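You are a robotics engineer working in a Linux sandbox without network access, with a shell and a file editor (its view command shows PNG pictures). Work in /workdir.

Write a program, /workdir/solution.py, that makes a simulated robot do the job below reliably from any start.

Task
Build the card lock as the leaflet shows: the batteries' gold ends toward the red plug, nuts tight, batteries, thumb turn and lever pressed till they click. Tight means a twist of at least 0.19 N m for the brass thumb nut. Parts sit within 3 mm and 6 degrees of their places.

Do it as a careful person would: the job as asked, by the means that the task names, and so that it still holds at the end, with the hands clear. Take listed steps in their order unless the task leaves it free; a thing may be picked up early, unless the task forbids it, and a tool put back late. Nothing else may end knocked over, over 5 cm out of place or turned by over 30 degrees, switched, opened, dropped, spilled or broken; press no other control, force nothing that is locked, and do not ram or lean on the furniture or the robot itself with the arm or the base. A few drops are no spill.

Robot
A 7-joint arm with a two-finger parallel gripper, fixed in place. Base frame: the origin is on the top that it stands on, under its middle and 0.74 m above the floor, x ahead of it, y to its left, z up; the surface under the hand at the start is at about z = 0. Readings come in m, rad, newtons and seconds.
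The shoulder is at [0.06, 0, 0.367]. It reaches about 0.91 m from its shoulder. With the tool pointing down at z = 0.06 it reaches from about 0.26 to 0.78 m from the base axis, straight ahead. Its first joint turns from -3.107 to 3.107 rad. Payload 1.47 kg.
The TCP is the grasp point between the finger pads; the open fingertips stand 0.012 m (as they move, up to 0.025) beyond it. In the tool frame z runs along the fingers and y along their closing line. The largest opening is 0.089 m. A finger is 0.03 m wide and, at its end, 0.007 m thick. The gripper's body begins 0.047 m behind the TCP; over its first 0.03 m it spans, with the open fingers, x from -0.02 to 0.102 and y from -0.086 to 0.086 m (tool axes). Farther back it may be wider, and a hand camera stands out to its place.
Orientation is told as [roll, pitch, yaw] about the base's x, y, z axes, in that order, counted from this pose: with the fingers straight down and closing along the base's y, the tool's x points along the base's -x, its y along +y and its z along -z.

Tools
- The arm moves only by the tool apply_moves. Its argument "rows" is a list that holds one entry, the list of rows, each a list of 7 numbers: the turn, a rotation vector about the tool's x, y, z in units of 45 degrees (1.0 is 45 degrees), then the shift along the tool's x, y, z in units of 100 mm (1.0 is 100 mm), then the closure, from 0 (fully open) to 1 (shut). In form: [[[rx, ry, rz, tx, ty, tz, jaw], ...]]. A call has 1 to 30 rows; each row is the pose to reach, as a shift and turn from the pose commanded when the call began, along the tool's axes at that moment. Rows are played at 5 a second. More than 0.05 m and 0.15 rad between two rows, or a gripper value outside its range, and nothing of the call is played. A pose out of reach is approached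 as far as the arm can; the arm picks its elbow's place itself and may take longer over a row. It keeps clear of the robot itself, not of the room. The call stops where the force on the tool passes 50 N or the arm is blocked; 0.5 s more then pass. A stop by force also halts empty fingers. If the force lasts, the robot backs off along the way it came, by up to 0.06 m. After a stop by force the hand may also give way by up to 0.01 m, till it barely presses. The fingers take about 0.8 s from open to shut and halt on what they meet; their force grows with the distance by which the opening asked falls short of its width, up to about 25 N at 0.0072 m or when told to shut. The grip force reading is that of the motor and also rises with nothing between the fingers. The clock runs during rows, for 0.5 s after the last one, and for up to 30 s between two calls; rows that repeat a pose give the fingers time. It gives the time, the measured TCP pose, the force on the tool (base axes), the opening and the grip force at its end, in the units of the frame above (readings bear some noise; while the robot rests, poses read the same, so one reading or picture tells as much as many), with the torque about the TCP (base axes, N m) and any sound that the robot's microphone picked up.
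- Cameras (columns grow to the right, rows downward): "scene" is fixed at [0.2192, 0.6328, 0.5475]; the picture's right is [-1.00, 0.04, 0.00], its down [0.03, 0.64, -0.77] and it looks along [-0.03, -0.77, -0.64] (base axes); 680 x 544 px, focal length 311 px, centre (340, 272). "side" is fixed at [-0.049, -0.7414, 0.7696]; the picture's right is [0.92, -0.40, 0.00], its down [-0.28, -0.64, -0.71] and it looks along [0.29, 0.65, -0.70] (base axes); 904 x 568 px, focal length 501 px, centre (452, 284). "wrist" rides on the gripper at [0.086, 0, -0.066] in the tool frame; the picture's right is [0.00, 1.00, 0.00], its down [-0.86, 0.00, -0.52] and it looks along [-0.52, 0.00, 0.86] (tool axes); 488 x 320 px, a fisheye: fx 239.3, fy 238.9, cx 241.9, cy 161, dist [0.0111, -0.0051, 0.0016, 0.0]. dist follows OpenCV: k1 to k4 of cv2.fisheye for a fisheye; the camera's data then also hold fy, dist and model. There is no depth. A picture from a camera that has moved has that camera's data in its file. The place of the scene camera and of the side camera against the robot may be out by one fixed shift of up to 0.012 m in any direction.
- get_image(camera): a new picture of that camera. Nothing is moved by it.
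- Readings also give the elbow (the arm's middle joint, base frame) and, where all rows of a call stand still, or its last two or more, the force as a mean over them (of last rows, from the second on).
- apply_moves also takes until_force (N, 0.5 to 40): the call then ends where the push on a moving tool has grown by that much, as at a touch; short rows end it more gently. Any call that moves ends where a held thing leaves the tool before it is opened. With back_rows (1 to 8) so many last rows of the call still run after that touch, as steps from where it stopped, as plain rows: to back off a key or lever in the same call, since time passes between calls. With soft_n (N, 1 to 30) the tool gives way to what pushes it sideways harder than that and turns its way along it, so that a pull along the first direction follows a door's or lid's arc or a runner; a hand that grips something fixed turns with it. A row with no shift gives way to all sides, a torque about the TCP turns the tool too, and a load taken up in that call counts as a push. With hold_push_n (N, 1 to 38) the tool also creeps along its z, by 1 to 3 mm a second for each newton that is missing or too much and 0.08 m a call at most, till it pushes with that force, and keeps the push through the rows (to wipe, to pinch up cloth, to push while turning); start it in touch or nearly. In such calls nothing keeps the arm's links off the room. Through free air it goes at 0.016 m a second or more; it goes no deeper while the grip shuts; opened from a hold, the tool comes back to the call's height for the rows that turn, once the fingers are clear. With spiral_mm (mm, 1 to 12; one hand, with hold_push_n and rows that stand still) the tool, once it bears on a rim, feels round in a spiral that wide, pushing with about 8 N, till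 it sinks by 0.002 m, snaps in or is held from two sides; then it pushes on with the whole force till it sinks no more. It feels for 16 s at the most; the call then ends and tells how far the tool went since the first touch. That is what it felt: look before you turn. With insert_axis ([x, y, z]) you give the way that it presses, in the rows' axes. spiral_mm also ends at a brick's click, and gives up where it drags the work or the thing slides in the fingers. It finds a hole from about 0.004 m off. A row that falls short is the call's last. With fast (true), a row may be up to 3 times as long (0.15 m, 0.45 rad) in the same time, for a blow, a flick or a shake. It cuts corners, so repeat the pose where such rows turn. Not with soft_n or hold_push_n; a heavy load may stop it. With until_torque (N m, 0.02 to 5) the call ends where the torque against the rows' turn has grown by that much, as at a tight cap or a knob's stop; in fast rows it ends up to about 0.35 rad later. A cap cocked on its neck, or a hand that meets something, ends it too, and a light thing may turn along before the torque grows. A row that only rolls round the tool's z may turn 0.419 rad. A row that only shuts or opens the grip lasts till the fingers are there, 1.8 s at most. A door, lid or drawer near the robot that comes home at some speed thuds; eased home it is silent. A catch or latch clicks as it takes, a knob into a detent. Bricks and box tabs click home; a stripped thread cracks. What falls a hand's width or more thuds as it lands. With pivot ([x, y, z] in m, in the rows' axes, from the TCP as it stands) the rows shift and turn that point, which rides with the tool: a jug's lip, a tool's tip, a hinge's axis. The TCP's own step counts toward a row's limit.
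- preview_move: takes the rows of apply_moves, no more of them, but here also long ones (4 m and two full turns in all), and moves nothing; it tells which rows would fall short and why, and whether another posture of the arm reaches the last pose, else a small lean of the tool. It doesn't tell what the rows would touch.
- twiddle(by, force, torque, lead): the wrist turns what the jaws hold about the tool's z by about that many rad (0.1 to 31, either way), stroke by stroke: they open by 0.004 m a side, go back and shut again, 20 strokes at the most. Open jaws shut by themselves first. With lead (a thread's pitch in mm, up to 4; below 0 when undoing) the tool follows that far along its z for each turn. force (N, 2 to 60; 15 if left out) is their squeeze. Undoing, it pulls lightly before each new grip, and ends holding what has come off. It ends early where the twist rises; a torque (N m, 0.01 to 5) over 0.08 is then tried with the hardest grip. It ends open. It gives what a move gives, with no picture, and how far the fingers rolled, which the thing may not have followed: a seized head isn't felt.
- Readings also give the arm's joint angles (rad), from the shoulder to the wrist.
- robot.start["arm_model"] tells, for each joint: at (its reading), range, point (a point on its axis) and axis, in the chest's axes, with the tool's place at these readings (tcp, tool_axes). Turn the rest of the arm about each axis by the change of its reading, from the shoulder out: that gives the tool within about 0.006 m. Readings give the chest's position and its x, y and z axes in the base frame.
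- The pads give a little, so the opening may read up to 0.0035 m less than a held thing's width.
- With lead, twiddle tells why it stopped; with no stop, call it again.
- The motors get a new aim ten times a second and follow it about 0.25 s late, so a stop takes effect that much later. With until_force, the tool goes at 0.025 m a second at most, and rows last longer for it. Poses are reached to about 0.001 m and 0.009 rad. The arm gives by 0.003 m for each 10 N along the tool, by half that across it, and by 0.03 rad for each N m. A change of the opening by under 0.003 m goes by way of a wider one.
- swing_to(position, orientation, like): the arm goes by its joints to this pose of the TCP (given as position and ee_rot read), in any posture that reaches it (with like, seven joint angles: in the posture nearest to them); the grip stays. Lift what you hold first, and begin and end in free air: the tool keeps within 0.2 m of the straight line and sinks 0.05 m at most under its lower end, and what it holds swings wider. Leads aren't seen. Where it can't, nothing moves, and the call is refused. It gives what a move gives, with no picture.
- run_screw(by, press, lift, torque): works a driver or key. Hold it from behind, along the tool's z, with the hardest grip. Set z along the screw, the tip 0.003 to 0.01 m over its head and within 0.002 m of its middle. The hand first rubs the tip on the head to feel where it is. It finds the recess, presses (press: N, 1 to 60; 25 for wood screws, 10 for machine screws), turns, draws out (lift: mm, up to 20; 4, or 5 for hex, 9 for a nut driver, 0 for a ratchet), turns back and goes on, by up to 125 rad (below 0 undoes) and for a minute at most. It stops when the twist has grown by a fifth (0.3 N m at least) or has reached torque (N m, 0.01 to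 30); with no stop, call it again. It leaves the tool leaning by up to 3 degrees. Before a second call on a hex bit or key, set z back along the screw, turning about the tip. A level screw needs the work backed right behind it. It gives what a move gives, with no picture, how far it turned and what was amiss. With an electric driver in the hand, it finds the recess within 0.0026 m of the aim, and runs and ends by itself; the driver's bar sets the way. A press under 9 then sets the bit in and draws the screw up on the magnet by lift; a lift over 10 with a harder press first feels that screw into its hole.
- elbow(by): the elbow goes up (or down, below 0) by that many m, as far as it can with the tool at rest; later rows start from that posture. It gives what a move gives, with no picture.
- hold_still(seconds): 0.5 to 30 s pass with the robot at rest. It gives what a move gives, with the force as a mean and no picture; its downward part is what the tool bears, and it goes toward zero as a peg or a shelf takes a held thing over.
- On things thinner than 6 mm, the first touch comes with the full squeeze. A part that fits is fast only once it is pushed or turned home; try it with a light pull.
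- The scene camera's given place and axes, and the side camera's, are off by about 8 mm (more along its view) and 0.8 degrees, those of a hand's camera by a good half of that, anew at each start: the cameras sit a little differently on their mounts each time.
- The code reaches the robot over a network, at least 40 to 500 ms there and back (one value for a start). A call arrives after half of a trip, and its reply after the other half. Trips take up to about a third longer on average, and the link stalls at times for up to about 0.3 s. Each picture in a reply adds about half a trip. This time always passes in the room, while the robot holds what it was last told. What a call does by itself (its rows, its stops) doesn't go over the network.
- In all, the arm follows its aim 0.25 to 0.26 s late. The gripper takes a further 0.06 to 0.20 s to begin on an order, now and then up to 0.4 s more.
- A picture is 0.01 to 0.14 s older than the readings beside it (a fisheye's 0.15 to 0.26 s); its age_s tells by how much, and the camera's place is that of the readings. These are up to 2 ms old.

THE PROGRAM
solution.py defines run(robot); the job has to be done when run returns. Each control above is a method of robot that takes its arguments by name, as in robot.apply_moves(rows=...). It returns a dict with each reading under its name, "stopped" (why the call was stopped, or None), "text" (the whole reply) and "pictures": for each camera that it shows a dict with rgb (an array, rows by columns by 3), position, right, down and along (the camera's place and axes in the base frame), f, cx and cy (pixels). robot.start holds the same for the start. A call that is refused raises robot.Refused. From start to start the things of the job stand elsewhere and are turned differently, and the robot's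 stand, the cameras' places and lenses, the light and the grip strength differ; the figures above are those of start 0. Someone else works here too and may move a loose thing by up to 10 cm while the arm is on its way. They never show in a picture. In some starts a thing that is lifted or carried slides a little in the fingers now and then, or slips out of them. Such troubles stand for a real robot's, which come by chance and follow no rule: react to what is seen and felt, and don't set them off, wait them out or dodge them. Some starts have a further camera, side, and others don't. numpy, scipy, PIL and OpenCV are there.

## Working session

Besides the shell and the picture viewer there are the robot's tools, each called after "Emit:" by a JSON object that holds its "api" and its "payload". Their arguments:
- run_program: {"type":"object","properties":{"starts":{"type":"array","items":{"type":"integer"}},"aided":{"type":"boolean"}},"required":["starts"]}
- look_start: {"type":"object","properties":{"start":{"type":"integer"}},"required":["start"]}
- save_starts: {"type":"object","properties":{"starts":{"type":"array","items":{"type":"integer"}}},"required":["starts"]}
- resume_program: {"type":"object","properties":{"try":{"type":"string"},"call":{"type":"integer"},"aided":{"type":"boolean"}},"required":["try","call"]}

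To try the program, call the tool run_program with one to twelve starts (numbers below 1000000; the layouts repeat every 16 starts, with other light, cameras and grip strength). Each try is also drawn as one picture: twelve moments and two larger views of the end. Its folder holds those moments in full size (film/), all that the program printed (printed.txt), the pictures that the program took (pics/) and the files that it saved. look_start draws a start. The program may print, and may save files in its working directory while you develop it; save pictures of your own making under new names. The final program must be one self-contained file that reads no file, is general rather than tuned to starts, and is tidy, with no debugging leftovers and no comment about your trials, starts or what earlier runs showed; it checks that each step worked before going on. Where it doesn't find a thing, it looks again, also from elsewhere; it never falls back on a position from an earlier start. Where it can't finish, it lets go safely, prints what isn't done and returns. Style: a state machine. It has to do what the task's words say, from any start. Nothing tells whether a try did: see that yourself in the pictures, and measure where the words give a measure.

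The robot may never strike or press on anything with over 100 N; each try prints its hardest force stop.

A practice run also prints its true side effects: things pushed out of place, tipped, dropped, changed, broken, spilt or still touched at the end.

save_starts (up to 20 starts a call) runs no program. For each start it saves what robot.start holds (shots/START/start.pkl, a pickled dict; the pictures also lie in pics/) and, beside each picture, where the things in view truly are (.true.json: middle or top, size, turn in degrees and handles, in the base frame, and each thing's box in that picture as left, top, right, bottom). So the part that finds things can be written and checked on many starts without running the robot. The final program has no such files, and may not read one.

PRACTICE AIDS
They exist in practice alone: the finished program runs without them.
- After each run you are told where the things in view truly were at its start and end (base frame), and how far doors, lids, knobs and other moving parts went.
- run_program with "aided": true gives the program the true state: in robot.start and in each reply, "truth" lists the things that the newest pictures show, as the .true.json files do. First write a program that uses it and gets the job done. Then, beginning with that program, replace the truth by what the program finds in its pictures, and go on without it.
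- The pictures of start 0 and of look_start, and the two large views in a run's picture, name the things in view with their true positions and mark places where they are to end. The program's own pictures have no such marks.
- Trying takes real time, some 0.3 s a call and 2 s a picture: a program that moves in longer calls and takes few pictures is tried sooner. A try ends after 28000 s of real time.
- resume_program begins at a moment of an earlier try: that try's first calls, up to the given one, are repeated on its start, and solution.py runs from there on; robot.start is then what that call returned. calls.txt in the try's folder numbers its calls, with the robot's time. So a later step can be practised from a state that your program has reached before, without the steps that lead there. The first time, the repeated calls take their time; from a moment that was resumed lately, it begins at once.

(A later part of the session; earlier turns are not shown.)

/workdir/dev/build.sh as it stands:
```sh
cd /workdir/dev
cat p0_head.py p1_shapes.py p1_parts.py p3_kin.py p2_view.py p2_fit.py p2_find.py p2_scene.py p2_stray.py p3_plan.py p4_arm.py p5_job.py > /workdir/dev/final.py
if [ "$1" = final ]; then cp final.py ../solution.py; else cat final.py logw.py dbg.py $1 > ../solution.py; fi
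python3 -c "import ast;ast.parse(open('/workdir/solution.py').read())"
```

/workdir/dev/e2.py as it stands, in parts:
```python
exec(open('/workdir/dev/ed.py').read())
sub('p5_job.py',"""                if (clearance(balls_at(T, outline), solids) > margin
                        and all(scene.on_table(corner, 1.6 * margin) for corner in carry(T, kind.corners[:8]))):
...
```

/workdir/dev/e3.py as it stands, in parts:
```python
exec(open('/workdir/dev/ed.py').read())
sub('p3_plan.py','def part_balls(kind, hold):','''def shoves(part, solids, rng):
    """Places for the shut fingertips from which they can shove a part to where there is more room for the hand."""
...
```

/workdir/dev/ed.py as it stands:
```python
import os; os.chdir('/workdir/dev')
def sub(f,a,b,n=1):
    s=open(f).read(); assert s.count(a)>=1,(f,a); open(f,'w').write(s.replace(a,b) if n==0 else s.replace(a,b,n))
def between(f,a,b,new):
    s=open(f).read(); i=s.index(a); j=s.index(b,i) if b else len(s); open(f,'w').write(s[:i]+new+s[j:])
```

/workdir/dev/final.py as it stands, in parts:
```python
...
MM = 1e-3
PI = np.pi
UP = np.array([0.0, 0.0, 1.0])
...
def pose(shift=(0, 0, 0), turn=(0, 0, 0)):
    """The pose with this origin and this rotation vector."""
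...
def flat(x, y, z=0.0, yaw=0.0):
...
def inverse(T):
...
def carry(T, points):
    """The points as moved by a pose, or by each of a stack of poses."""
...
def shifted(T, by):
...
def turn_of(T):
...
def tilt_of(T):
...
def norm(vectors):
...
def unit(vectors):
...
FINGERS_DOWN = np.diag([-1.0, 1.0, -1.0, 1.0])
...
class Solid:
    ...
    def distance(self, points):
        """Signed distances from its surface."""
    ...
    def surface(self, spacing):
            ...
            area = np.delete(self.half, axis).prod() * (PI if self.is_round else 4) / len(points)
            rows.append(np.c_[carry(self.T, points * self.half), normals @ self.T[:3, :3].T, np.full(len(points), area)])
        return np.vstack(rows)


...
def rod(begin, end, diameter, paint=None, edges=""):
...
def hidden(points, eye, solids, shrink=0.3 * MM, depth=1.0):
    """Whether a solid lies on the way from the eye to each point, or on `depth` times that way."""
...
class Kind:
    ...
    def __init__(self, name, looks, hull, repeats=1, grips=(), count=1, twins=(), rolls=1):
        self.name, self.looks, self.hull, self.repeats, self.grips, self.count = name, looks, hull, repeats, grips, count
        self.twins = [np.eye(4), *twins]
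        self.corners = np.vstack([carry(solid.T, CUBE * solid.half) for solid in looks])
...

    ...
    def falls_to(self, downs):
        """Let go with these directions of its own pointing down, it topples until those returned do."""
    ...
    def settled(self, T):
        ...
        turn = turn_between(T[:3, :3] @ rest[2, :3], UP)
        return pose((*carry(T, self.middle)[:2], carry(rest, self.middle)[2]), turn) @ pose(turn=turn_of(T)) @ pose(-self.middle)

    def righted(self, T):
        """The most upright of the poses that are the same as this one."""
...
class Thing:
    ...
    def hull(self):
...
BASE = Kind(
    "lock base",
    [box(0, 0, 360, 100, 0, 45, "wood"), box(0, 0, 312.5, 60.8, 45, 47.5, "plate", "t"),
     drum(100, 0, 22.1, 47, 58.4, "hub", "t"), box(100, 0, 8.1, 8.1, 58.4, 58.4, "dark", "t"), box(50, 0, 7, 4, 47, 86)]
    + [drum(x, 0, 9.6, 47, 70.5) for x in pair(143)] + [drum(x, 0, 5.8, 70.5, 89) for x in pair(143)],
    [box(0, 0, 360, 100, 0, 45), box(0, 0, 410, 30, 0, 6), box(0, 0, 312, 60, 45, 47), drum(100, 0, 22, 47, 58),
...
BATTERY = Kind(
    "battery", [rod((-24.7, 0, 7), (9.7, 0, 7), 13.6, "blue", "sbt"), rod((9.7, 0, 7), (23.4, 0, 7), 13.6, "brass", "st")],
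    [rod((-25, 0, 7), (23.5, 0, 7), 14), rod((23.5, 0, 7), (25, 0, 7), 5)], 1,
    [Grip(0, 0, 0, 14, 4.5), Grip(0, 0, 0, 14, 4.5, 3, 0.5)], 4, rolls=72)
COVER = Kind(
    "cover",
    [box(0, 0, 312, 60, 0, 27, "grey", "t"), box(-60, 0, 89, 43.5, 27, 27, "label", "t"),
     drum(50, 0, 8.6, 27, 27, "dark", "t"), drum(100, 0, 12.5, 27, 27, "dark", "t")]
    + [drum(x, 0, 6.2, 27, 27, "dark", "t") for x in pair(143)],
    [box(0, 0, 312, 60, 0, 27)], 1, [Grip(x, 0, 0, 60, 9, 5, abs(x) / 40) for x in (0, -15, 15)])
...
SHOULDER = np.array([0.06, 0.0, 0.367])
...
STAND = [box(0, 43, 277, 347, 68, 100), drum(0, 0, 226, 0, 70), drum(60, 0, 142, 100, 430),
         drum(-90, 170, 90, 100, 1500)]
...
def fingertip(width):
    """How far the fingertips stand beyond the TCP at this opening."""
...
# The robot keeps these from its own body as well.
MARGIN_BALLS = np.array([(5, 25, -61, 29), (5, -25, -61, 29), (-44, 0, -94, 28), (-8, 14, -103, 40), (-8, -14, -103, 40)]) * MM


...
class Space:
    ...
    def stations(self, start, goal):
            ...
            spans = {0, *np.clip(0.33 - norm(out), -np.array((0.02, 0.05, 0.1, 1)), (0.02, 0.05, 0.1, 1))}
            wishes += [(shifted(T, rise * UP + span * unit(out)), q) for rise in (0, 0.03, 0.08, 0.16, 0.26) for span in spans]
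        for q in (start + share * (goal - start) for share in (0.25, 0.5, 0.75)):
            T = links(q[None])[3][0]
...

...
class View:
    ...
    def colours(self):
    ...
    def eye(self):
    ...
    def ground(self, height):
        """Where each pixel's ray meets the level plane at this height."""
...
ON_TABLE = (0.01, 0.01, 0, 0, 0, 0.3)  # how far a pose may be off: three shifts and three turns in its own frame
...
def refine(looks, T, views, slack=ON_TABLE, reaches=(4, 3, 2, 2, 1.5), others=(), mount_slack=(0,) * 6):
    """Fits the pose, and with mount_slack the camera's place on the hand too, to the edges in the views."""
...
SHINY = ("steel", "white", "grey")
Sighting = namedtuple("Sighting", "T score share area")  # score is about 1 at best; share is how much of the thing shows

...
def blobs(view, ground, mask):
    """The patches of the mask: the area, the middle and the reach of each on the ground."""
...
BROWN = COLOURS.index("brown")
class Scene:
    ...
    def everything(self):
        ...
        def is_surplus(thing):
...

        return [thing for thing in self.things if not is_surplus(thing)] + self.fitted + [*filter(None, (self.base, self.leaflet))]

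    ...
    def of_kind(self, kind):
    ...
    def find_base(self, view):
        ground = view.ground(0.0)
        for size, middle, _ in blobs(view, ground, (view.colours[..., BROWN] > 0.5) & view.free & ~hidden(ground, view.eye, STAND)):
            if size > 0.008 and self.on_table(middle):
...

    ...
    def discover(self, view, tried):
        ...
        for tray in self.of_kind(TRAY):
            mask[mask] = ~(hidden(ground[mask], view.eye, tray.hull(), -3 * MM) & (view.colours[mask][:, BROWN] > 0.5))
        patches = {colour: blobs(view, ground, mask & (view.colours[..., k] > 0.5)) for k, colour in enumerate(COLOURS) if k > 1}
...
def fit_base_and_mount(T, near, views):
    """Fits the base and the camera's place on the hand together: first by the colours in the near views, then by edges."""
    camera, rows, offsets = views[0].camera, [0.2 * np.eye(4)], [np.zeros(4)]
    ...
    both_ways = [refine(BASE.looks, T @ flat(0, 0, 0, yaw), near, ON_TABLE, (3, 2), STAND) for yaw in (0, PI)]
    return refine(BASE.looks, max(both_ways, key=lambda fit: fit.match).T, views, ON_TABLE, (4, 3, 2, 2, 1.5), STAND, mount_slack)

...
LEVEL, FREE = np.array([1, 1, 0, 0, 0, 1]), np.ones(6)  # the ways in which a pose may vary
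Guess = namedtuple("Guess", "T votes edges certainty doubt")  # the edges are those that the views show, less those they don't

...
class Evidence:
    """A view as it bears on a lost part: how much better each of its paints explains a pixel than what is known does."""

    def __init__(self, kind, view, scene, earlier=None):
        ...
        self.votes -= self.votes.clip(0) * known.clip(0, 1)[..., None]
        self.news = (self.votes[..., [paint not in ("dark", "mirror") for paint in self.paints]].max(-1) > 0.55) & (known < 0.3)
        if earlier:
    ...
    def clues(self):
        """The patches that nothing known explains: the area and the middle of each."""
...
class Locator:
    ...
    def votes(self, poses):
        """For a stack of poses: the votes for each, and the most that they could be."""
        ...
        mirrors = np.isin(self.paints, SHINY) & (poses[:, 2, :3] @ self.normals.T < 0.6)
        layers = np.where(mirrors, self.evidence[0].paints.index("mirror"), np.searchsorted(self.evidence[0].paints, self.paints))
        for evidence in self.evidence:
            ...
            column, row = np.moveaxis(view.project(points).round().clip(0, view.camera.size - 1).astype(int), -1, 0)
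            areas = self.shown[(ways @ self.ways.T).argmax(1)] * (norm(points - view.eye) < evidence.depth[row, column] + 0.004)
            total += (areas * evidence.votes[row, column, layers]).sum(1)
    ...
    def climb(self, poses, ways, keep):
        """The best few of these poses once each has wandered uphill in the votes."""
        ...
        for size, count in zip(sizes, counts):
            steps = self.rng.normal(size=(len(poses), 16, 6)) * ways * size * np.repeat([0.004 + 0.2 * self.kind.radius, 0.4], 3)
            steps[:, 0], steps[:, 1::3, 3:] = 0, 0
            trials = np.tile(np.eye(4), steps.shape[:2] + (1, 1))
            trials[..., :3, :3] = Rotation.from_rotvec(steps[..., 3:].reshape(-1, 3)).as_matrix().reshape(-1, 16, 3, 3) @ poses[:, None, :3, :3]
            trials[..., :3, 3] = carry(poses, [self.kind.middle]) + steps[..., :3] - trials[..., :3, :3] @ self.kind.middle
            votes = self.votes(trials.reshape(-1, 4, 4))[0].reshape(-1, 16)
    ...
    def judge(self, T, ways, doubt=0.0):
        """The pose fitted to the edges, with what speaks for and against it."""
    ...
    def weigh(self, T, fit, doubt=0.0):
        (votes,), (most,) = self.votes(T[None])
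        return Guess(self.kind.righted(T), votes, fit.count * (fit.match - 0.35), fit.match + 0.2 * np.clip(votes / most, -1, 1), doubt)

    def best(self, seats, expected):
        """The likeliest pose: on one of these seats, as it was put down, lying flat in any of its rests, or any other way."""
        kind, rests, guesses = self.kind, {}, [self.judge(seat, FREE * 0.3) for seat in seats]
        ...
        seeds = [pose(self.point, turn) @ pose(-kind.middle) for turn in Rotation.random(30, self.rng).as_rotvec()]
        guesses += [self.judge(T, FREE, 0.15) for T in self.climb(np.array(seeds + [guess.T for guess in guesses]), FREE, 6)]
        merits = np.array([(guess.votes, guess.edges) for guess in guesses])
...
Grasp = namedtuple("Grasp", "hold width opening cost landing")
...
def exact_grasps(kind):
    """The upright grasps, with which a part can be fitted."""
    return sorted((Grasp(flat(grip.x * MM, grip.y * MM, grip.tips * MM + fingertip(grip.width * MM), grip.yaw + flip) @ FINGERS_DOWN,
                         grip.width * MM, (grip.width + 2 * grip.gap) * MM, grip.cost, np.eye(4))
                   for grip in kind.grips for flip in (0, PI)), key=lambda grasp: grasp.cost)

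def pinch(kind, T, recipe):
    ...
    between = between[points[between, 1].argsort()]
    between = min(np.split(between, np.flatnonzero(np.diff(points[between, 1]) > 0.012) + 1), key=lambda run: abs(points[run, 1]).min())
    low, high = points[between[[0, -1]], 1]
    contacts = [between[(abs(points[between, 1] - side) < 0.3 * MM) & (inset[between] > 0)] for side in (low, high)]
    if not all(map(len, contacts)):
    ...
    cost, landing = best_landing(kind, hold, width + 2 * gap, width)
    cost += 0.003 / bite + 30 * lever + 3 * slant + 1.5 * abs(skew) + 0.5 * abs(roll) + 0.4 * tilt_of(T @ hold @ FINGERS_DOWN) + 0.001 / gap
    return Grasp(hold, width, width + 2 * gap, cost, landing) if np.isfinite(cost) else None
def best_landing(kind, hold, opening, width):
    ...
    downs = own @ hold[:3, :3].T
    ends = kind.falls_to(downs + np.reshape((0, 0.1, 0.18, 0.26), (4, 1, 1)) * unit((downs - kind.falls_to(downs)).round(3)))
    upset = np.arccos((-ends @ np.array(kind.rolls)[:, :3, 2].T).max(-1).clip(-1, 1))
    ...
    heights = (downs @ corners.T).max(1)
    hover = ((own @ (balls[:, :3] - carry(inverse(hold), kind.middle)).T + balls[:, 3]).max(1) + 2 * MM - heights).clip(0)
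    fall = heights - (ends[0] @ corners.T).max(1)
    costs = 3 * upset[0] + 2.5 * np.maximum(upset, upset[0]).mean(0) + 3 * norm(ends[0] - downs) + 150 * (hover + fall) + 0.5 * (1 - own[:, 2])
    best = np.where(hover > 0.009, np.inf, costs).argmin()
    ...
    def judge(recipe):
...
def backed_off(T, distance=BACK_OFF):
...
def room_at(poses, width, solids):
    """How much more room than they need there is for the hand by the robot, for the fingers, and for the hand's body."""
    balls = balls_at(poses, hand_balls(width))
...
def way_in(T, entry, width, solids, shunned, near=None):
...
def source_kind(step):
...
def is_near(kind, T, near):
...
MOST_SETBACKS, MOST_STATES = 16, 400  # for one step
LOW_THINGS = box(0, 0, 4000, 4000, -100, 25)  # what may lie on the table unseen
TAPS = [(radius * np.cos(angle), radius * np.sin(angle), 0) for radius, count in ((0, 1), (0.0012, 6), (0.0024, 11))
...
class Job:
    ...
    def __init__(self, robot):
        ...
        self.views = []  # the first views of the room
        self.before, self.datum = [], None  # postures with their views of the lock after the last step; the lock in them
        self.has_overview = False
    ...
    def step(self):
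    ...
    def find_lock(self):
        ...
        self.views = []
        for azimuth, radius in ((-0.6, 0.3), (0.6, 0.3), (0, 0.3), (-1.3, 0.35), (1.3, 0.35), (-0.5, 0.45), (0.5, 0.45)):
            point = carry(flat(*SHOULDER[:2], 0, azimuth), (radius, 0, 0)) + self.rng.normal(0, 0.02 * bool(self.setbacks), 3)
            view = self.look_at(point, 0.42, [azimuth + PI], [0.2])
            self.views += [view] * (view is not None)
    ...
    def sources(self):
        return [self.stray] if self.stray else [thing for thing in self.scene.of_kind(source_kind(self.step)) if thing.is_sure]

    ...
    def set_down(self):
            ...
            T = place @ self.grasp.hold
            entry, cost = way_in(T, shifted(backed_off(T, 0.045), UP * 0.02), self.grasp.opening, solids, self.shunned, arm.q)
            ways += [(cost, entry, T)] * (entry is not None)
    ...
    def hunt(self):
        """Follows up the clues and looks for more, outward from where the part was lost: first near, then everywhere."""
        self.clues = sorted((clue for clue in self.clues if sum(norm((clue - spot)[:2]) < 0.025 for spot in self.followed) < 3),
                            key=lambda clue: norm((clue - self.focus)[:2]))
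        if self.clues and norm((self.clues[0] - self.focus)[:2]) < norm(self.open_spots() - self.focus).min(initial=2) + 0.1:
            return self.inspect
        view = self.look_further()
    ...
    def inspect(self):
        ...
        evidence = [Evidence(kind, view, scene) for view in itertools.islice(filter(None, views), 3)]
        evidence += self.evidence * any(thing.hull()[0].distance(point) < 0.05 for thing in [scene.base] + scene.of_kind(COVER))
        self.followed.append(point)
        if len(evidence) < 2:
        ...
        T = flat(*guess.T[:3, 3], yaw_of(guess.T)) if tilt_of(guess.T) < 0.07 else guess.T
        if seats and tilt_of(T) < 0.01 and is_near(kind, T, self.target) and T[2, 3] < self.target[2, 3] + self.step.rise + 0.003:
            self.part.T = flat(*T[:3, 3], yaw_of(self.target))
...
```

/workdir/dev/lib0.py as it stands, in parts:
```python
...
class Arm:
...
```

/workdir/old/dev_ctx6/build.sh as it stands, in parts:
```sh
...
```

```bash
cd /workdir/dev; mkdir -p ../old/dev_ctx11 && cp p[0-5]_*.py ../old/dev_ctx11/; cp final.py ../old/final_ctx11.py; cat > wrap.py <<'E'
import re,io,tokenize,glob
FILES="p0_head p1_shapes p1_parts p3_kin p2_view p2_fit p2_find p2_scene p2_stray p3_plan p4_arm p5_job".split()
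def once(src):
    lines=src.split('\n'); toks=list(tokenize.generate_tokens(io.StringIO(src).readline))
    stack=[];cands={}
    for i,t in enumerate(toks):
        row,col=t.start
        prev=toks[i-1] if i else None
        if stack and len(lines[row-1])>120 and prev.end[0]==row and t.type not in(tokenize.NL,tokenize.COMMENT,tokenize.NEWLINE):
            pr=None
            if t.string in('for',): pr=0
            elif prev.string==',' and t.string not in ')]}': pr=1
            elif t.string in('if','and','or','else'): pr=1.5
            elif t.string in('+','-','*','@','&') and lines[row-1][col-1]==' ' and lines[row-1][col+1]==' ': pr=3
            if pr is not None:
                ind=stack[-1]
                if col-1<=120 and ind+len(lines[row-1])-col<=120: cands.setdefault(row,[]).append((len(stack)*4+pr,-col,ind))
        if t.type==tokenize.OP and t.string in '([{':
            nxt=toks[i+1]
            stack.append(col+1 if nxt.type!=tokenize.NL else len(lines[row-1])-len(lines[row-1].lstrip())+4)
        if t.type==tokenize.OP and t.string in ')]}': stack.pop()
    for row in sorted(cands,reverse=True):
        _,col,ind=min(cands[row]); col=-col; l=lines[row-1]
        print('  ',l[:col].rstrip()); print('  ',' '*ind+l[col:])
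        lines[row-1:row]=[l[:col].rstrip(),' '*ind+l[col:]]
    return '\n'.join(lines)
if __name__=='__main__':
    for f in FILES:
        s=open(f+'.py').read(); n=once(s); open(f+'.py','w').write(n)
E
cat > e1.py <<'E'
exec(open('/workdir/dev/ed.py').read())
sub('p1_parts.py','''        return pose((*carry(T, self.middle)[:2], carry(rest, self.middle)[2]), turn) @ pose(turn=turn_of(T)) @ pose(-self.middle)''','''        middle = (*carry(T, self.middle)[:2], carry(rest, self.middle)[2])
        return pose(middle, turn) @ pose(turn=turn_of(T)) @ pose(-self.middle)''')
sub('p1_parts.py','''        self.name, self.looks, self.hull, self.repeats, self.grips, self.count = name, looks, hull, repeats, grips, count
''','''        self.name, self.looks, self.hull = name, looks, hull
        self.repeats, self.grips, self.count = repeats, grips, count
''')
sub('p1_parts.py','''    "battery", [rod((-24.7''','''    "battery",
    [rod((-24.7''')
sub('p1_shapes.py','''            rows.append(np.c_[carry(self.T, points * self.half), normals @ self.T[:3, :3].T, np.full(len(points), area)])''','''            rows.append(np.c_[carry(self.T, points * self.half), normals @ self.T[:3, :3].T,
                              np.full(len(points), area)])''')
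sub('p3_kin.py','''MARGIN_BALLS = np.array([(5, 25, -61, 29), (5, -25, -61, 29), (-44, 0, -94, 28), (-8, 14, -103, 40), (-8, -14, -103, 40)]) * MM''','''MARGIN_BALLS = np.array([(5, 25, -61, 29), (5, -25, -61, 29), (-44, 0, -94, 28),
                         (-8, 14, -103, 40), (-8, -14, -103, 40)]) * MM''')
sub('p3_kin.py','''            wishes += [(shifted(T, rise * UP + span * unit(out)), q) for rise in (0, 0.03, 0.08, 0.16, 0.26) for span in spans]''','''            wishes += [(shifted(T, rise * UP + span * unit(out)), q)
                       for rise in (0, 0.03, 0.08, 0.16, 0.26) for span in spans]''')
sub('p3_plan.py','''    return sorted((Grasp(flat(grip.x * MM, grip.y * MM, grip.tips * MM + fingertip(grip.width * MM), grip.yaw + flip) @ FINGERS_DOWN,
                         grip.width * MM, (grip.width + 2 * grip.gap) * MM, grip.cost, np.eye(4))
                   for grip in kind.grips for flip in (0, PI)), key=lambda grasp: grasp.cost)''','''    grasps = []
    for grip, flip in itertools.product(kind.grips, (0, PI)):
        width = grip.width * MM
        hold = flat(grip.x * MM, grip.y * MM, grip.tips * MM + fingertip(width), grip.yaw + flip) @ FINGERS_DOWN
        grasps.append(Grasp(hold, width, (grip.width + 2 * grip.gap) * MM, grip.cost, np.eye(4)))
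    return sorted(grasps, key=lambda grasp: grasp.cost)''')
sub('p3_plan.py','''    between = min(np.split(between, np.flatnonzero(np.diff(points[between, 1]) > 0.012) + 1), key=lambda run: abs(points[run, 1]).min())
''','''    runs = np.split(between, np.flatnonzero(np.diff(points[between, 1]) > 0.012) + 1)
    between = min(runs, key=lambda run: abs(points[run, 1]).min())
''')
sub('p3_plan.py','''    contacts = [between[(abs(points[between, 1] - side) < 0.3 * MM) & (inset[between] > 0)] for side in (low, high)]''','''    contacts = [between[(abs(points[between, 1] - side) < 0.3 * MM) & (inset[between] > 0)] for side in (low, high)]''')
sub('p3_plan.py','''    cost += 0.003 / bite + 30 * lever + 3 * slant + 1.5 * abs(skew) + 0.5 * abs(roll) + 0.4 * tilt_of(T @ hold @ FINGERS_DOWN) + 0.001 / gap''','''    cost += (0.003 / bite + 30 * lever + 3 * slant + 1.5 * abs(skew) + 0.5 * abs(roll)
             + 0.4 * tilt_of(T @ hold @ FINGERS_DOWN) + 0.001 / gap)''')
sub('p3_plan.py','''    ends = kind.falls_to(downs + np.reshape((0, 0.1, 0.18, 0.26), (4, 1, 1)) * unit((downs - kind.falls_to(downs)).round(3)))''','''    errors = np.reshape((0, 0.1, 0.18, 0.26), (4, 1, 1)) * unit((downs - kind.falls_to(downs)).round(3))
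    ends = kind.falls_to(downs + errors)''')
sub('p3_plan.py','''    hover = ((own @ (balls[:, :3] - carry(inverse(hold), kind.middle)).T + balls[:, 3]).max(1) + 2 * MM - heights).clip(0)''','''    hand_depths = (own @ (balls[:, :3] - carry(inverse(hold), kind.middle)).T + balls[:, 3]).max(1)
    hover = (hand_depths + 2 * MM - heights).clip(0)''')
sub('p3_plan.py','''    costs = 3 * upset[0] + 2.5 * np.maximum(upset, upset[0]).mean(0) + 3 * norm(ends[0] - downs) + 150 * (hover + fall) + 0.5 * (1 - own[:, 2])''','''    costs = (3 * upset[0] + 2.5 * np.maximum(upset, upset[0]).mean(0) + 3 * norm(ends[0] - downs)
             + 150 * (hover + fall) + 0.5 * (1 - own[:, 2]))''')
sub('p3_plan.py','''"""How much more room than they need there is for the hand by the robot, for the fingers, and for the hand's body."""''','''"""The room that is to spare: between hand and robot, round the fingers, and round the hand's body."""''')
sub('p2_scene.py','''        return [thing for thing in self.things if not is_surplus(thing)] + self.fitted + [*filter(None, (self.base, self.leaflet))]''','''        loose = [thing for thing in self.things if not is_surplus(thing)]
        return loose + self.fitted + [*filter(None, (self.base, self.leaflet))]''')
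sub('p2_scene.py','''        for size, middle, _ in blobs(view, ground, (view.colours[..., BROWN] > 0.5) & view.free & ~hidden(ground, view.eye, STAND)):''','''        mask = (view.colours[..., BROWN] > 0.5) & view.free & ~hidden(ground, view.eye, STAND)
        for size, middle, _ in blobs(view, ground, mask):''')
sub('p2_scene.py','''            mask[mask] = ~(hidden(ground[mask], view.eye, tray.hull(), -3 * MM) & (view.colours[mask][:, BROWN] > 0.5))''','''            mask[mask] = ~(hidden(ground[mask], view.eye, tray.hull(), -3 * MM) & (view.colours[mask][:, BROWN] > 0.5))''')
sub('p2_scene.py','''"""Fits the base and the camera's place on the hand together: first by the colours in the near views, then by edges."""''','''"""Fits the base and the camera's place on the hand together: by the colours in the near views, then by edges."""''')
sub('p2_scene.py','''    return refine(BASE.looks, max(both_ways, key=lambda fit: fit.match).T, views, ON_TABLE, (4, 3, 2, 2, 1.5), STAND, mount_slack)''','''    T = max(both_ways, key=lambda fit: fit.match).T
    return refine(BASE.looks, T, views, ON_TABLE, (4, 3, 2, 2, 1.5), STAND, mount_slack)''')
sub('p2_stray.py','''Guess = namedtuple("Guess", "T votes edges certainty doubt")  # the edges are those that the views show, less those they don't''','''# The edges of a guess are those that the views show, less those that they don't.
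Guess = namedtuple("Guess", "T votes edges certainty doubt")''')
sub('p2_stray.py','''how much better each of its paints explains a pixel than what is known does."""''','''how much better its paints explain each pixel than what is known does."""''')
sub('p2_stray.py','''        self.news = (self.votes[..., [paint not in ("dark", "mirror") for paint in self.paints]].max(-1) > 0.55) & (known < 0.3)''','''        telling = [paint not in ("dark", "mirror") for paint in self.paints]
        self.news = (self.votes[..., telling].max(-1) > 0.55) & (known < 0.3)''')
sub('p2_stray.py','''        layers = np.where(mirrors, self.evidence[0].paints.index("mirror"), np.searchsorted(self.evidence[0].paints, self.paints))''','''        paints = self.evidence[0].paints
        layers = np.where(mirrors, paints.index("mirror"), np.searchsorted(paints, self.paints))''')
sub('p2_stray.py','''            areas = self.shown[(ways @ self.ways.T).argmax(1)] * (norm(points - view.eye) < evidence.depth[row, column] + 0.004)''','''            in_front = norm(points - view.eye) < evidence.depth[row, column] + 0.004
            areas = self.shown[(ways @ self.ways.T).argmax(1)] * in_front''')
sub('p2_stray.py','''            steps = self.rng.normal(size=(len(poses), 16, 6)) * ways * size * np.repeat([0.004 + 0.2 * self.kind.radius, 0.4], 3)''','''            scales = np.repeat([0.004 + 0.2 * self.kind.radius, 0.4], 3)
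            steps = self.rng.normal(size=(len(poses), 16, 6)) * ways * size * scales''')
sub('p2_stray.py','''            trials[..., :3, :3] = Rotation.from_rotvec(steps[..., 3:].reshape(-1, 3)).as_matrix().reshape(-1, 16, 3, 3) @ poses[:, None, :3, :3]
            trials[..., :3, 3] = carry(poses, [self.kind.middle]) + steps[..., :3] - trials[..., :3, :3] @ self.kind.middle''','''            turns = Rotation.from_rotvec(steps[..., 3:].reshape(-1, 3)).as_matrix().reshape(-1, 16, 3, 3)
            middles = carry(poses, [self.kind.middle]) + steps[..., :3]
            trials[..., :3, :3] = turns @ poses[:, None, :3, :3]
            trials[..., :3, 3] = middles - trials[..., :3, :3] @ self.kind.middle''')
sub('p2_stray.py','''"""The likeliest pose: on one of these seats, as it was put down, lying flat in any of its rests, or any other way."""''','''"""The likeliest pose: on one of these seats, as it was put down, in any of its rests, or any other way."""''')
sub('p2_stray.py','''        guesses += [self.judge(T, FREE, 0.15) for T in self.climb(np.array(seeds + [guess.T for guess in guesses]), FREE, 6)]''','''        seeds = np.array(seeds + [guess.T for guess in guesses])
        guesses += [self.judge(T, FREE, 0.15) for T in self.climb(seeds, FREE, 6)]''')
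sub('p2_stray.py','''        return Guess(self.kind.righted(T), votes, fit.count * (fit.match - 0.35), fit.match + 0.2 * np.clip(votes / most, -1, 1), doubt)''','''        certainty = fit.match + 0.2 * np.clip(votes / most, -1, 1)
        return Guess(self.kind.righted(T), votes, fit.count * (fit.match - 0.35), certainty, doubt)''')
sub('p2_find.py','''Sighting = namedtuple("Sighting", "T score share area")  # score is about 1 at best; share is how much of the thing shows''','''Sighting = namedtuple("Sighting", "T score share area")  # score is 1 at best; share is how much of the thing shows''')
sub('p5_job.py','''        self.before, self.datum = [], None  # postures with their views of the lock after the last step; the lock in them''','''        self.before = []  # postures with their views of the lock after the last step
        self.datum = None  # the lock's pose as it shows from those postures''')
sub('p5_job.py','''        for azimuth, radius in ((-0.6, 0.3), (0.6, 0.3), (0, 0.3), (-1.3, 0.35), (1.3, 0.35), (-0.5, 0.45), (0.5, 0.45)):
            point = carry(flat(*SHOULDER[:2], 0, azimuth), (radius, 0, 0)) + self.rng.normal(0, 0.02 * bool(self.setbacks), 3)
''','''        for azimuth, radius in FIRST_LOOKS:
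            point = carry(flat(*SHOULDER[:2], 0, azimuth), (radius, 0, 0))
            point += self.rng.normal(0, 0.02 * bool(self.setbacks), 3)
''')
sub('p5_job.py','''LOW_THINGS =''','''FIRST_LOOKS = ((-0.6, 0.3), (0.6, 0.3), (0, 0.3), (-1.3, 0.35), (1.3, 0.35), (-0.5, 0.45), (0.5, 0.45))  # rad, m
LOW_THINGS =''')
sub('p5_job.py','''        return [self.stray] if self.stray else [thing for thing in self.scene.of_kind(source_kind(self.step)) if thing.is_sure]''','''        if self.stray:
            return [self.stray]
        return [thing for thing in self.scene.of_kind(source_kind(self.step)) if thing.is_sure]''')
sub('p5_job.py','''            entry, cost = way_in(T, shifted(backed_off(T, 0.045), UP * 0.02), self.grasp.opening, solids, self.shunned, arm.q)''','''            above = shifted(backed_off(T, 0.045), UP * 0.02)
            entry, cost = way_in(T, above, self.grasp.opening, solids, self.shunned, arm.q)''')
sub('p5_job.py','''        self.clues = sorted((clue for clue in self.clues if sum(norm((clue - spot)[:2]) < 0.025 for spot in self.followed) < 3),
                            key=lambda clue: norm((clue - self.focus)[:2]))
        if self.clues and norm((self.clues[0] - self.focus)[:2]) < norm(self.open_spots() - self.focus).min(initial=2) + 0.1:
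''','''        fresh = [clue for clue in self.clues if sum(norm((clue - spot)[:2]) < 0.025 for spot in self.followed) < 3]
        self.clues = sorted(fresh, key=lambda clue: norm((clue - self.focus)[:2]))
        searched = norm(self.open_spots() - self.focus).min(initial=2)
        if self.clues and norm((self.clues[0] - self.focus)[:2]) < searched + 0.1:
''')
sub('p5_job.py','''        evidence += self.evidence * any(thing.hull()[0].distance(point) < 0.05 for thing in [scene.base] + scene.of_kind(COVER))
''','''        if any(thing.hull()[0].distance(point) < 0.05 for thing in [scene.base] + scene.of_kind(COVER)):
            evidence += self.evidence
''')
sub('p5_job.py','''        if seats and tilt_of(T) < 0.01 and is_near(kind, T, self.target) and T[2, 3] < self.target[2, 3] + self.step.rise + 0.003:''','''        if (seats and tilt_of(T) < 0.01 and is_near(kind, T, self.target)
                and T[2, 3] < self.target[2, 3] + self.step.rise + 0.003):''')
E
python3 e1.py && python3 wrap.py | cut -c1-130; awk 'length>120{print FILENAME":"FNR": "$0}' p[0-5]_*.py
```

```text
            + [Step(BATTERY, flat(-0.074 + x, y, 0.0507), 0.0135, 0.0047, "press") for x in pair(0.027)
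               for y in pair(0.015)]
       [Grip(0, y, PI / 2, 16, 21, 8, abs(y - 40) / 40) for y in (40, 32, 55)],
       twins=[flat(0, 0.101, 0, PI), flat(0, 0.004), flat(0, -0.004)])
       [box(0, 0, 134, 71, 0, 4)] + [box(x, y, 7, 3, 4, 7) for x in pair(22.5) + pair(59) for y in pair(13.7) + pair(31)],
       2)
                                             total.max() / max(worth, 1), shown.sum() / max(wider.sum(), 1),
                                             worth * cell ** 2))
           thing = Thing(kind, fit.T if fit.match > 0.3 else seen.T, grade_of(seen, view),
                         min(seen.score, 0.8) + fit.match)
           patches = {colour: blobs(view, ground, mask & (view.colours[..., k] > 0.5))
                      for k, colour in enumerate(COLOURS) if k > 1}
           looks = [Solid(inverse(frame) @ T @ solid.T, solid.half, solid.is_round, solid.paint,
                          "tsb" if solid.half[2] > MM else "t")
               self.scene.things = [thing for thing in self.scene.things if thing.trust >= SURE
                                    and thing.kind is not self.step.kind]
           self.evidence = [Evidence(self.step.kind, view, self.scene, earlier)
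                            for _, view, earlier in self.look_at_lock()]
           fits = {slide: refine(placed(kind.looks, self.held), view.tool @ flat(0, 0, slide), [view], slack,
                                 (4, 3, 2, 1.5))
           lifted = any(solid.distance(thing.T[:3, 3]) < 0 for tray in self.scene.of_kind(TRAY)
                        for solid in tray.hull()[:1])
               self.scene.things = [thing for thing in self.scene.things if thing.is_sure
                                    and (thing.kind.radius > 0.05 or self.sweeps != 2)]
           doubtful = [thing for kind in missing
                       for thing in scene.of_kind(kind) if not thing.is_sure and thing.visits < 2]
p5_job.py:518:         """Looks at the lock: the part has to be on its seat, centred if it has play, and to have clicked if it should."""
p5_job.py:539:         """Learns from a part that lies off its seat; less so along the closing line, where each grip centres it anew."""
p5_job.py:580:         """Follows up the clues and looks for more, outward from where the part was lost: first near, then everywhere."""
```

```bash
cd /workdir/dev; cat > e2.py <<'E'
exec(open('/workdir/dev/ed.py').read())
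sub('p5_job.py','''"""Looks at the lock: the part has to be on its seat, centred if it has play, and to have clicked if it should."""''','''"""Looks at the lock: the part has to be on its seat, centred if it has play, and clicked in if it clicks."""''')
sub('p5_job.py','''"""Learns from a part that lies off its seat; less so along the closing line, where each grip centres it anew."""''','''"""Learns from a part that lies off its seat; less along the closing line, where each grip centres it anew."""''')
sub('p5_job.py','''"""Follows up the clues and looks for more, outward from where the part was lost: first near, then everywhere."""''','''"""Follows up the clues and looks for more, outward from where the part was lost."""''')
sub('p5_job.py','''[thing for thing in self.scene.things if thing.trust >= SURE
                                 and thing.kind is not self.step.kind]''','''[thing for thing in self.scene.things
                                 if thing.trust >= SURE and thing.kind is not self.step.kind]''')
sub('p5_job.py','''[thing for thing in self.scene.things if thing.is_sure
                                 and (thing.kind.radius''','''[thing for thing in self.scene.things
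                                 if thing.is_sure and (thing.kind.radius''')
sub('p5_job.py','''[thing for kind in missing
                    for thing in scene.of_kind(kind) if not''','''[thing for kind in missing for thing in scene.of_kind(kind)
                    if not''')
sub('p5_job.py','''        lifted = any(solid.distance(thing.T[:3, 3]) < 0 for tray in self.scene.of_kind(TRAY)
                     for solid in tray.hull()[:1])''','''        lifted = any(tray.hull()[0].distance(thing.T[:3, 3]) < 0 for tray in self.scene.of_kind(TRAY))''')
sub('p1_parts.py','''"press") for x in pair(0.027)
            for y in''','''"press")
            for x in pair(0.027) for y in''')
sub('p1_parts.py','''    [box(0, 0, 134, 71, 0, 4)] + [box(x, y, 7, 3, 4, 7) for x in pair(22.5) + pair(59) for y in pair(13.7) + pair(31)],
    2)''','''    [box(0, 0, 134, 71, 0, 4)]
    + [box(x, y, 7, 3, 4, 7) for x in pair(22.5) + pair(59) for y in pair(13.7) + pair(31)], 2)''')
E
python3 e2.py; awk 'length>120{print FILENAME":"FNR": "$0}' p[0-5]_*.py; bash build.sh final; python3 lint.py | head; wc -l ../solution.py; grep -n "open(\|truth\|pickle\|debug\|start [0-9]\|trial" ../solution.py; cat p2_stray.py p2_find.py
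```

```text
unused local spread in outline
unused local z in outline
unused local bulge in finger_balls
unused local spans in stations
unused local count in map_table
unused local turns in find_leaflet
unused local height in best
unused local end in genexpr
unused local heading in shoves
unused local size in part_balls
2274 ../solution.py
1222:            trials = np.tile(np.eye(4), steps.shape[:2] + (1, 1))
1225:            trials[..., :3, :3] = turns @ poses[:, None, :3, :3]
1226:            trials[..., :3, 3] = middles - trials[..., :3, :3] @ self.kind.middle
1227:            votes = self.votes(trials.reshape(-1, 4, 4))[0].reshape(-1, 16)
1228:            poses = trials[np.arange(len(trials)), votes.argmax(1)][np.argsort(-votes.max(1))[:count]]


# ---------------------------------------------------------------- finding a part that has fallen, however it lies

LEVEL, FREE = np.array([1, 1, 0, 0, 0, 1]), np.ones(6)  # the ways in which a pose may vary
# The edges of a guess are those that the views show, less those that they don't.
Guess = namedtuple("Guess", "T votes edges certainty doubt")


def change_in(view, earlier):
    """How plainly each pixel differs from a view taken earlier from the same place (0 to 1)."""
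    pixels = earlier.project(view.ground(0.06))
    old, kernel = sample(earlier.tones, pixels), np.ones((3, 3))
    new = view.tones - np.median((view.tones - old)[view.free], 0)
    beyond = np.maximum(new - cv2.dilate(old, kernel), cv2.erode(old, kernel) - new).clip(0)
    return ramp(norm(beyond * [1.5, 1.2, 1]), 0.04, 0.14)


class Evidence:
    """A view as it bears on a lost part: how much better its paints explain each pixel than what is known does."""

    def __init__(self, kind, view, scene, earlier=None):
        self.view, self.paints = view, sorted({solid.paint or "mirror" for solid in kind.looks} | {"mirror"})
        ground, eye = view.ground(0.0), view.eye
        is_free = ndimage.binary_erosion(view.free, iterations=7) & ~hidden(ground, eye, STAND, -4 * MM)
        self.depth = is_free * norm(ground - eye)
        known, is_covered = np.zeros(self.depth.shape), np.zeros(self.depth.shape, bool)
        for thing in scene.everything():
            inside = hidden(ground, eye, thing.hull(), -3 * MM)
            points, colours = ground[inside], view.colours[inside]
            for solid in thing.looks():
                self.depth[inside] = np.minimum(self.depth[inside], solid.entry(eye, points) * norm(points - eye))
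                is_near = solid.entry(eye, points, -3 * MM) < 1
                known[inside] = np.maximum(known[inside], colours @ PAINTS[solid.paint or "steel"] * is_near)
            is_covered |= inside & (thing.kind in (BASE, COVER) or thing in scene.fitted)
        self.votes = view.colours @ np.float32([PAINTS[paint] for paint in self.paints]).T
        self.votes -= self.votes.clip(0) * known.clip(0, 1)[..., None]
        telling = [paint not in ("dark", "mirror") for paint in self.paints]
        self.news = (self.votes[..., telling].max(-1) > 0.55) & (known < 0.3)
        if earlier:
            change = change_in(view, earlier)
            self.news = np.where(is_covered, change > 0.5, self.news & (ndimage.maximum_filter(change, 5) > 0.3))
            self.votes = self.votes + ((1.4 * change - 0.5) * is_covered)[..., None]
        self.votes = cv2.GaussianBlur(self.votes, (0, 0), 0.7)

    def clues(self):
        """The patches that nothing known explains: the area and the middle of each."""
        eye = self.view.eye
        spots = eye + unit(self.view.ground(0.0) - eye) * (self.depth[..., None] - 0.008)
        mask = self.news & (self.depth > 0) & (self.depth < min(0.6, 2.2 * eye[2]))
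        return blobs(self.view, spots, cv2.morphologyEx(mask.astype(np.uint8), cv2.MORPH_OPEN, np.ones((3, 3))))


class Locator:
    """Fits the full pose of a part near a point: first by the votes of the colours, then by its edges."""

    def __init__(self, kind, point, evidence, solids, rng):
        self.kind, self.point, self.evidence, self.solids, self.rng = kind, point, evidence, solids, rng
        skin = skin_of(kind.looks, kind.radius / 20)
        picks = np.searchsorted(skin.areas.cumsum() / skin.areas.sum(), (np.arange(400) + rng.random(400)) / 401)
        self.points, self.normals, _, self.paints = (column[picks] for column in skin)
        self.ways = unit(CUBE[CUBE.any(1)][:, None] + 0.4 * CUBE[::2]).reshape(-1, 3)
        self.shown = np.array([(self.normals @ way).clip(0) * ~hidden(self.points, 2 * way, kind.looks, 0.2 * MM)
                               for way in self.ways]) * skin.areas.sum() / len(picks)
        grid = level_grid(point, 0.0, 2 * MM, 60)
        self.floor = (1 - painted(solids, point + UP, grid)[1].clip(0, 1)).astype(np.float32) * (1 + point[2])

    def floor_at(self, points):
        """The height of what is known to be there."""
        return sample(self.floor, (points[..., :2] - self.point[:2]) / (2 * MM) + 60, cv2.INTER_NEAREST)

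    def votes(self, poses):
        """For a stack of poses: the votes for each, and the most that they could be."""
        points, total, most = carry(poses, self.points), 0, 1e-9
        mirrors = np.isin(self.paints, SHINY) & (poses[:, 2, :3] @ self.normals.T < 0.6)
        paints = self.evidence[0].paints
        layers = np.where(mirrors, paints.index("mirror"), np.searchsorted(paints, self.paints))
        for evidence in self.evidence:
            view = evidence.view
            ways = np.einsum("nij,ni->nj", poses[:, :3, :3], view.eye - points.mean(1))
            column, row = np.moveaxis(view.project(points).round().clip(0, view.camera.size - 1).astype(int), -1, 0)
            in_front = norm(points - view.eye) < evidence.depth[row, column] + 0.004
            areas = self.shown[(ways @ self.ways.T).argmax(1)] * in_front
            total += (areas * evidence.votes[row, column, layers]).sum(1)
            most += (areas * np.where(mirrors, 0.4, 1)).sum(1)
        sunk = ((self.floor_at(points) - points[..., 2] - MM).clip(0, 0.01) / 0.01).mean(1)
        return total - 3 * sunk * self.shown.sum(1).mean() * len(self.evidence), most

    def climb(self, poses, ways, keep):
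        """The best few of these poses once each has wandered uphill in the votes."""
        sizes, counts = np.geomspace(1, 0.07, 16), np.geomspace(len(poses), keep, 16).round().astype(int)
        for size, count in zip(sizes, counts):
            scales = np.repeat([0.004 + 0.2 * self.kind.radius, 0.4], 3)
            steps = self.rng.normal(size=(len(poses), 16, 6)) * ways * size * scales
            steps[:, 0], steps[:, 1::3, 3:] = 0, 0
            trials = np.tile(np.eye(4), steps.shape[:2] + (1, 1))
            turns = Rotation.from_rotvec(steps[..., 3:].reshape(-1, 3)).as_matrix().reshape(-1, 16, 3, 3)
            middles = carry(poses, [self.kind.middle]) + steps[..., :3]
            trials[..., :3, :3] = turns @ poses[:, None, :3, :3]
            trials[..., :3, 3] = middles - trials[..., :3, :3] @ self.kind.middle
            votes = self.votes(trials.reshape(-1, 4, 4))[0].reshape(-1, 16)
            poses = trials[np.arange(len(trials)), votes.argmax(1)][np.argsort(-votes.max(1))[:count]]
        return poses

    def judge(self, T, ways, doubt=0.0):
        """The pose fitted to the edges, with what speaks for and against it."""
        frame = pose(carry(T, self.kind.middle))
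        looks = [Solid(inverse(frame) @ T @ solid.T, solid.half, solid.is_round, solid.paint,
                       "tsb" if solid.half[2] > MM else "t")
                 for solid in self.kind.looks]
        slack = ways * np.repeat([0.003, 0.15], 3)
        fit = refine(looks, frame, [evidence.view for evidence in self.evidence], slack, (4, 3, 2, 1.5), self.solids)
        T = fit.T @ inverse(frame) @ T
        points = carry(T, self.kind.shell.points)
        gaps = points[:, 2] - self.floor_at(points)
        doubt += 100 * (max(0, -points[:, 2].min() - 1.5 * MM) + np.clip(gaps.min() - 2 * MM, 0, 0.004))
        return self.weigh(T, fit, doubt)

    def weigh(self, T, fit, doubt=0.0):
        (votes,), (most,) = self.votes(T[None])
        certainty = fit.match + 0.2 * np.clip(votes / most, -1, 1)
        return Guess(self.kind.righted(T), votes, fit.count * (fit.match - 0.35), certainty, doubt)

    def best(self, seats, expected):
        """The likeliest pose: on one of these seats, as it was put down, in any of its rests, or any other way."""
        kind, rests, guesses = self.kind, {}, [self.judge(seat, FREE * 0.3) for seat in seats]
        guesses += [self.judge(self.climb(T[None], LEVEL * 0.4, 1)[0], LEVEL, -0.3) for T in expected]
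        for rest in map(kind.standing, kind.rests):
            x, y, z = kind.righted(rest)[2, :3]
            around = wrap(np.arctan2(y, x) + 0.01, 2 * PI / kind.repeats) * np.hypot(x, y) * (not kind.is_round)
            rests[round(5 * z), round(3 * around)] = rest
        for rest, height in itertools.product(rests.values(), {0.0, round(float(self.floor_at(self.point)), 3)}):
            seeds = np.array([flat(*self.point[:2], height, yaw) @ rest for yaw in np.arange(8) * PI / 4])
            guesses.append(self.judge(self.climb(seeds, LEVEL, 1)[0], LEVEL))
        seeds = [pose(self.point, turn) @ pose(-kind.middle) for turn in Rotation.random(30, self.rng).as_rotvec()]
        seeds = np.array(seeds + [guess.T for guess in guesses])
        guesses += [self.judge(T, FREE, 0.15) for T in self.climb(seeds, FREE, 6)]
        merits = np.array([(guess.votes, guess.edges) for guess in guesses])
        merits = (merits / merits.max(0).clip(1e-6)) @ [1, 0.8] - [guess.doubt for guess in guesses]
        return guesses[merits.argmax()]


# ---------------------------------------------------------------- finding things by their colours

# How much each colour in a picture speaks for or against each paint of a shape.
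COLOURS = ("table", "shade", "grey", "black", "blue", "green", "red", "brass", "brown", "glare")
PAINTS = {"steel": (-0.4, 0.3, 1, -0.3, -1, -1, -1, -1, -0.3, 0.8),
          "white": (-0.7, 0, 1, -1, -1, -0.5, -1, -1, -1, 0.8),
          "grey": (-0.7, 0.1, 1, 0, -1, -1, -1, -1, -0.5, 0.8),
          "mirror": (0, 0.3, 0.4, 0, -1, -1, -1, -1, 0, 0.3),
          "plate": (-1, -0.5, 1, 0.8, 0, -1, -1, -1, -1, 0.5),
          "black": (-1, -0.2, 0.5, 1, -0.5, -0.5, 0, -1, -0.5, 0),
          "label": (-2, -1, -0.5, 2, -2, 2, -2, -2, -1, -0.5),
          "dark": (-0.3, 0.5, 0, 1, -1, -1, -1, 0.3, 0.5, -0.5),
          "blue": (-0.7, -0.3, 0.1, 0.2, 1, -1, -1, -1, -1, 0),
          "green": (-0.7, -0.3, -0.2, 0, -1, 1, -1, -1, -1, 0),
          "red": (-1, -1, -1, -1, -1, -1, 8, -1, 0, -1),
          "brass": (-0.7, -0.1, -0.7, -0.3, -1, -1, -0.5, 1, 0.2, 0.8),
          "hub": (-2, -2, -4, -1, -4, -4, -4, 8, 0, 4),
          "wood": (-1, 0.1, -0.7, -0.3, -1, -1, 0, 0, 1, -1),
          "pine": (-0.7, 0, -0.7, -1, -1, -1, -1, 0, 1, -0.5),
          "paper": (1,) * 10}
SHINY = ("steel", "white", "grey")
Sighting = namedtuple("Sighting", "T score share area")  # score is 1 at best; share is how much of the thing shows


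def ramp(values, low, high):
    return np.clip((values - low) / (high - low), 0, 1)


def table_tone(views):
    """The commonest warm tone in these pictures."""
    tones = np.vstack([view.tones[view.free] for view in views])
    tones = tones[(tones[:, 2] > np.percentile(tones[:, 2], 30)) & (tones[:, 0] - tones[:, 1] > 0.1)]
    apart = tones[::len(tones) // 300, None, :2] - tones[::len(tones) // 3000, :2]
    tone = tones[::len(tones) // 300][(norm(apart) < 0.03).sum(1).argmax()]
    return np.median(tones[norm(tones[:, :2] - tone[:2]) < 0.04], 0)


def colours_of(tones, free, rgb):
    """Each pixel's shares of the COLOURS, from its tones as against the table's."""
    def smooth(image):
        small = cv2.resize(image, None, fx=1 / 8, fy=1 / 8, interpolation=cv2.INTER_AREA)
        return cv2.resize(cv2.GaussianBlur(small, (0, 0), 4), image.shape[::-1])

    red, blue, light = np.moveaxis(tones, -1, 0)
    plain = ((np.hypot(red, blue) < 0.05) & (light > -0.7) & free).astype(np.float32)
    red, blue, light = (tone - smooth(tone * plain) / (smooth(plain) + 0.01) for tone in (red, blue, light))
    cool = ramp(blue - red, 0.04, 0.13)
    claims = {"blue": ramp(blue - red, 0.5, 0.7) * ramp(blue, 0.2, 0.35),
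              "green": ramp(-red, 0.17, 0.3), "red": ramp(red + 0.4 * blue, 0.25, 0.5),
              "brass": np.maximum(ramp(-blue, 0.27, 0.42), ramp(-blue, 0.03, 0.15) * ramp(light, 0.2, 0.35)),
              "glare": ramp(rgb[..., :2].min(-1).astype(np.float32), 222, 238) * ramp(light, 0.15, 0.3),
              "black": np.maximum(cool * ramp(-light, 0.6, 0.95), ramp(-light, 1.3, 1.7)), "grey": cool,
              "brown": ramp(red + 0.35 * blue, 0.025, 0.055), "shade": ramp(-light, 0.12, 0.3), "table": 1}
    left, shares = np.ones_like(red), {}
    for colour, claim in claims.items():
        shares[colour] = left * claim
        left = left - shares[colour]
    return np.dstack([shares[colour] for colour in COLOURS]).astype(np.float32)


def painted(looks, eye, points):
    """The paint that the ray through each point meets first, and how far along. Upright grey faces mirror the table."""
    paints, nearest = np.full(points.shape[:-1], "", "U6"), np.full(points.shape[:-1], np.inf)
    for k, solid in enumerate(looks):
        depth = solid.entry(eye, points, -0.01 * MM * (k + 1))
        front = depth < nearest
        paints[front], nearest[front] = solid.paint or "mirror", depth[front]
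        if solid.paint in SHINY and solid.T[2, 2] > 0.99:
            heights = eye[2] + (points[..., 2] - eye[2]) * np.minimum(depth, 9)
            paints[front & (heights < solid.T[2, 3] + solid.half[2] - 2 * MM)] = "mirror"
    return paints, nearest


def level_grid(centre, height, cell, count):
    ticks = np.arange(-count, count + 1) * cell
    return np.dstack([*np.meshgrid(centre[0] + ticks, centre[1] + ticks), np.full((len(ticks),) * 2, height)])


def search(kind, view, near, reach, others=(), turn=PI, height=None):
    """The pose within `reach` and `turn` of `near` in which the kind's paints agree best with the picture."""
    height = near[2, 3] + (0.7 * kind.height if height is None else height)
    slant = norm(view.eye[:2] - near[:2, 3]) / max(view.eye[2] - height, 0.03)
    size = kind.radius + min(0.7 * kind.height * (slant + 0.2), 0.5 * kind.radius + 0.01) + 0.004
    cell = max(size / (30 if turn > 1 else 70), reach / 25, 0.7 * norm(view.eye - near[:3, 3]) / view.camera.focal[0])
    count, spare = int(size / cell) + 2, int(np.ceil(reach / cell))
    window = level_grid(near[:2, 3], height, cell, count + spare)
    pixels = view.project(window)
    usable = view.shows(pixels) & ~hidden(window, view.eye, others, 0, 9)
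    colours = sample(view.colours, pixels) * usable[..., None]
    votes = {paint: colours @ np.float32(row) for paint, row in PAINTS.items()}
    main = kind.looks[0].paint
    spill = -0.7 * colours @ np.float32(np.array(PAINTS[main]) == 1)
    grid = window[spare:len(window) - spare, spare:len(window) - spare]
    period = min(2 * turn, 2 * PI / kind.repeats)
    steps = 1 if kind.is_round else int(period * kind.radius / (3 * cell)) + 1
    best = (-np.inf, None)
    for yaw in (np.arange(steps) - (steps - 1) / 2) * period / steps:
        T = near @ flat(0, 0, 0, yaw)
        paints, _ = painted(kind.looks, carry(inverse(T), view.eye), carry(inverse(T), grid))
        body = (paints != "").astype(np.float32)
        wider = cv2.dilate(body, np.ones((5, 5)))
        total = cv2.matchTemplate(spill, wider - body, cv2.TM_CCORR)
        for paint in {solid.paint or "mirror" for solid in kind.looks} | {"mirror"}:
            total += cv2.matchTemplate(votes[paint], (paints == paint).astype(np.float32), cv2.TM_CCORR)
        if total.max() > best[0]:
            row, column = np.unravel_index(total.argmax(), total.shape)
            shown = usable[row:row + len(grid), column:column + len(grid)] * wider
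            worth = (shown * body * np.where(paints == "mirror", 0.3, 1)).sum()
            best = (total.max(), Sighting(shifted(T, np.array([column - spare, row - spare, 0]) * cell),
                                          total.max() / max(worth, 1), shown.sum() / max(wider.sum(), 1),
                                          worth * cell ** 2))
    return best[1]


def blobs(view, ground, mask):
    """The patches of the mask: the area, the middle and the reach of each on the ground."""
    labels, count = ndimage.label(cv2.morphologyEx(mask.astype(np.uint8), cv2.MORPH_CLOSE, np.ones((3, 3))))
    area = norm(ground - view.eye) ** 3 / abs(view.eye[2] - ground[..., 2]) / view.camera.focal.prod()
    found = []
    for label, size in enumerate(ndimage.sum(area, labels, range(1, count + 1)), 1):
        if size > 20 * MM ** 2:
            inside = labels == label
            middle = np.average(ground[inside], 0, area[inside])
            found.append((size, middle, norm(ground[inside] - middle).max()))
    return found
```

```bash
cd /workdir/dev; sed -i 's/\btrials\b/variants/g' p2_stray.py; awk 'length>120{print FILENAME":"FNR": "$0}' p[0-5]_*.py; bash build.sh final; cp ../solution.py ../old/final_040.py; cd ..; python3 -c "import solution; print('ok')"
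```

```text
ok
```

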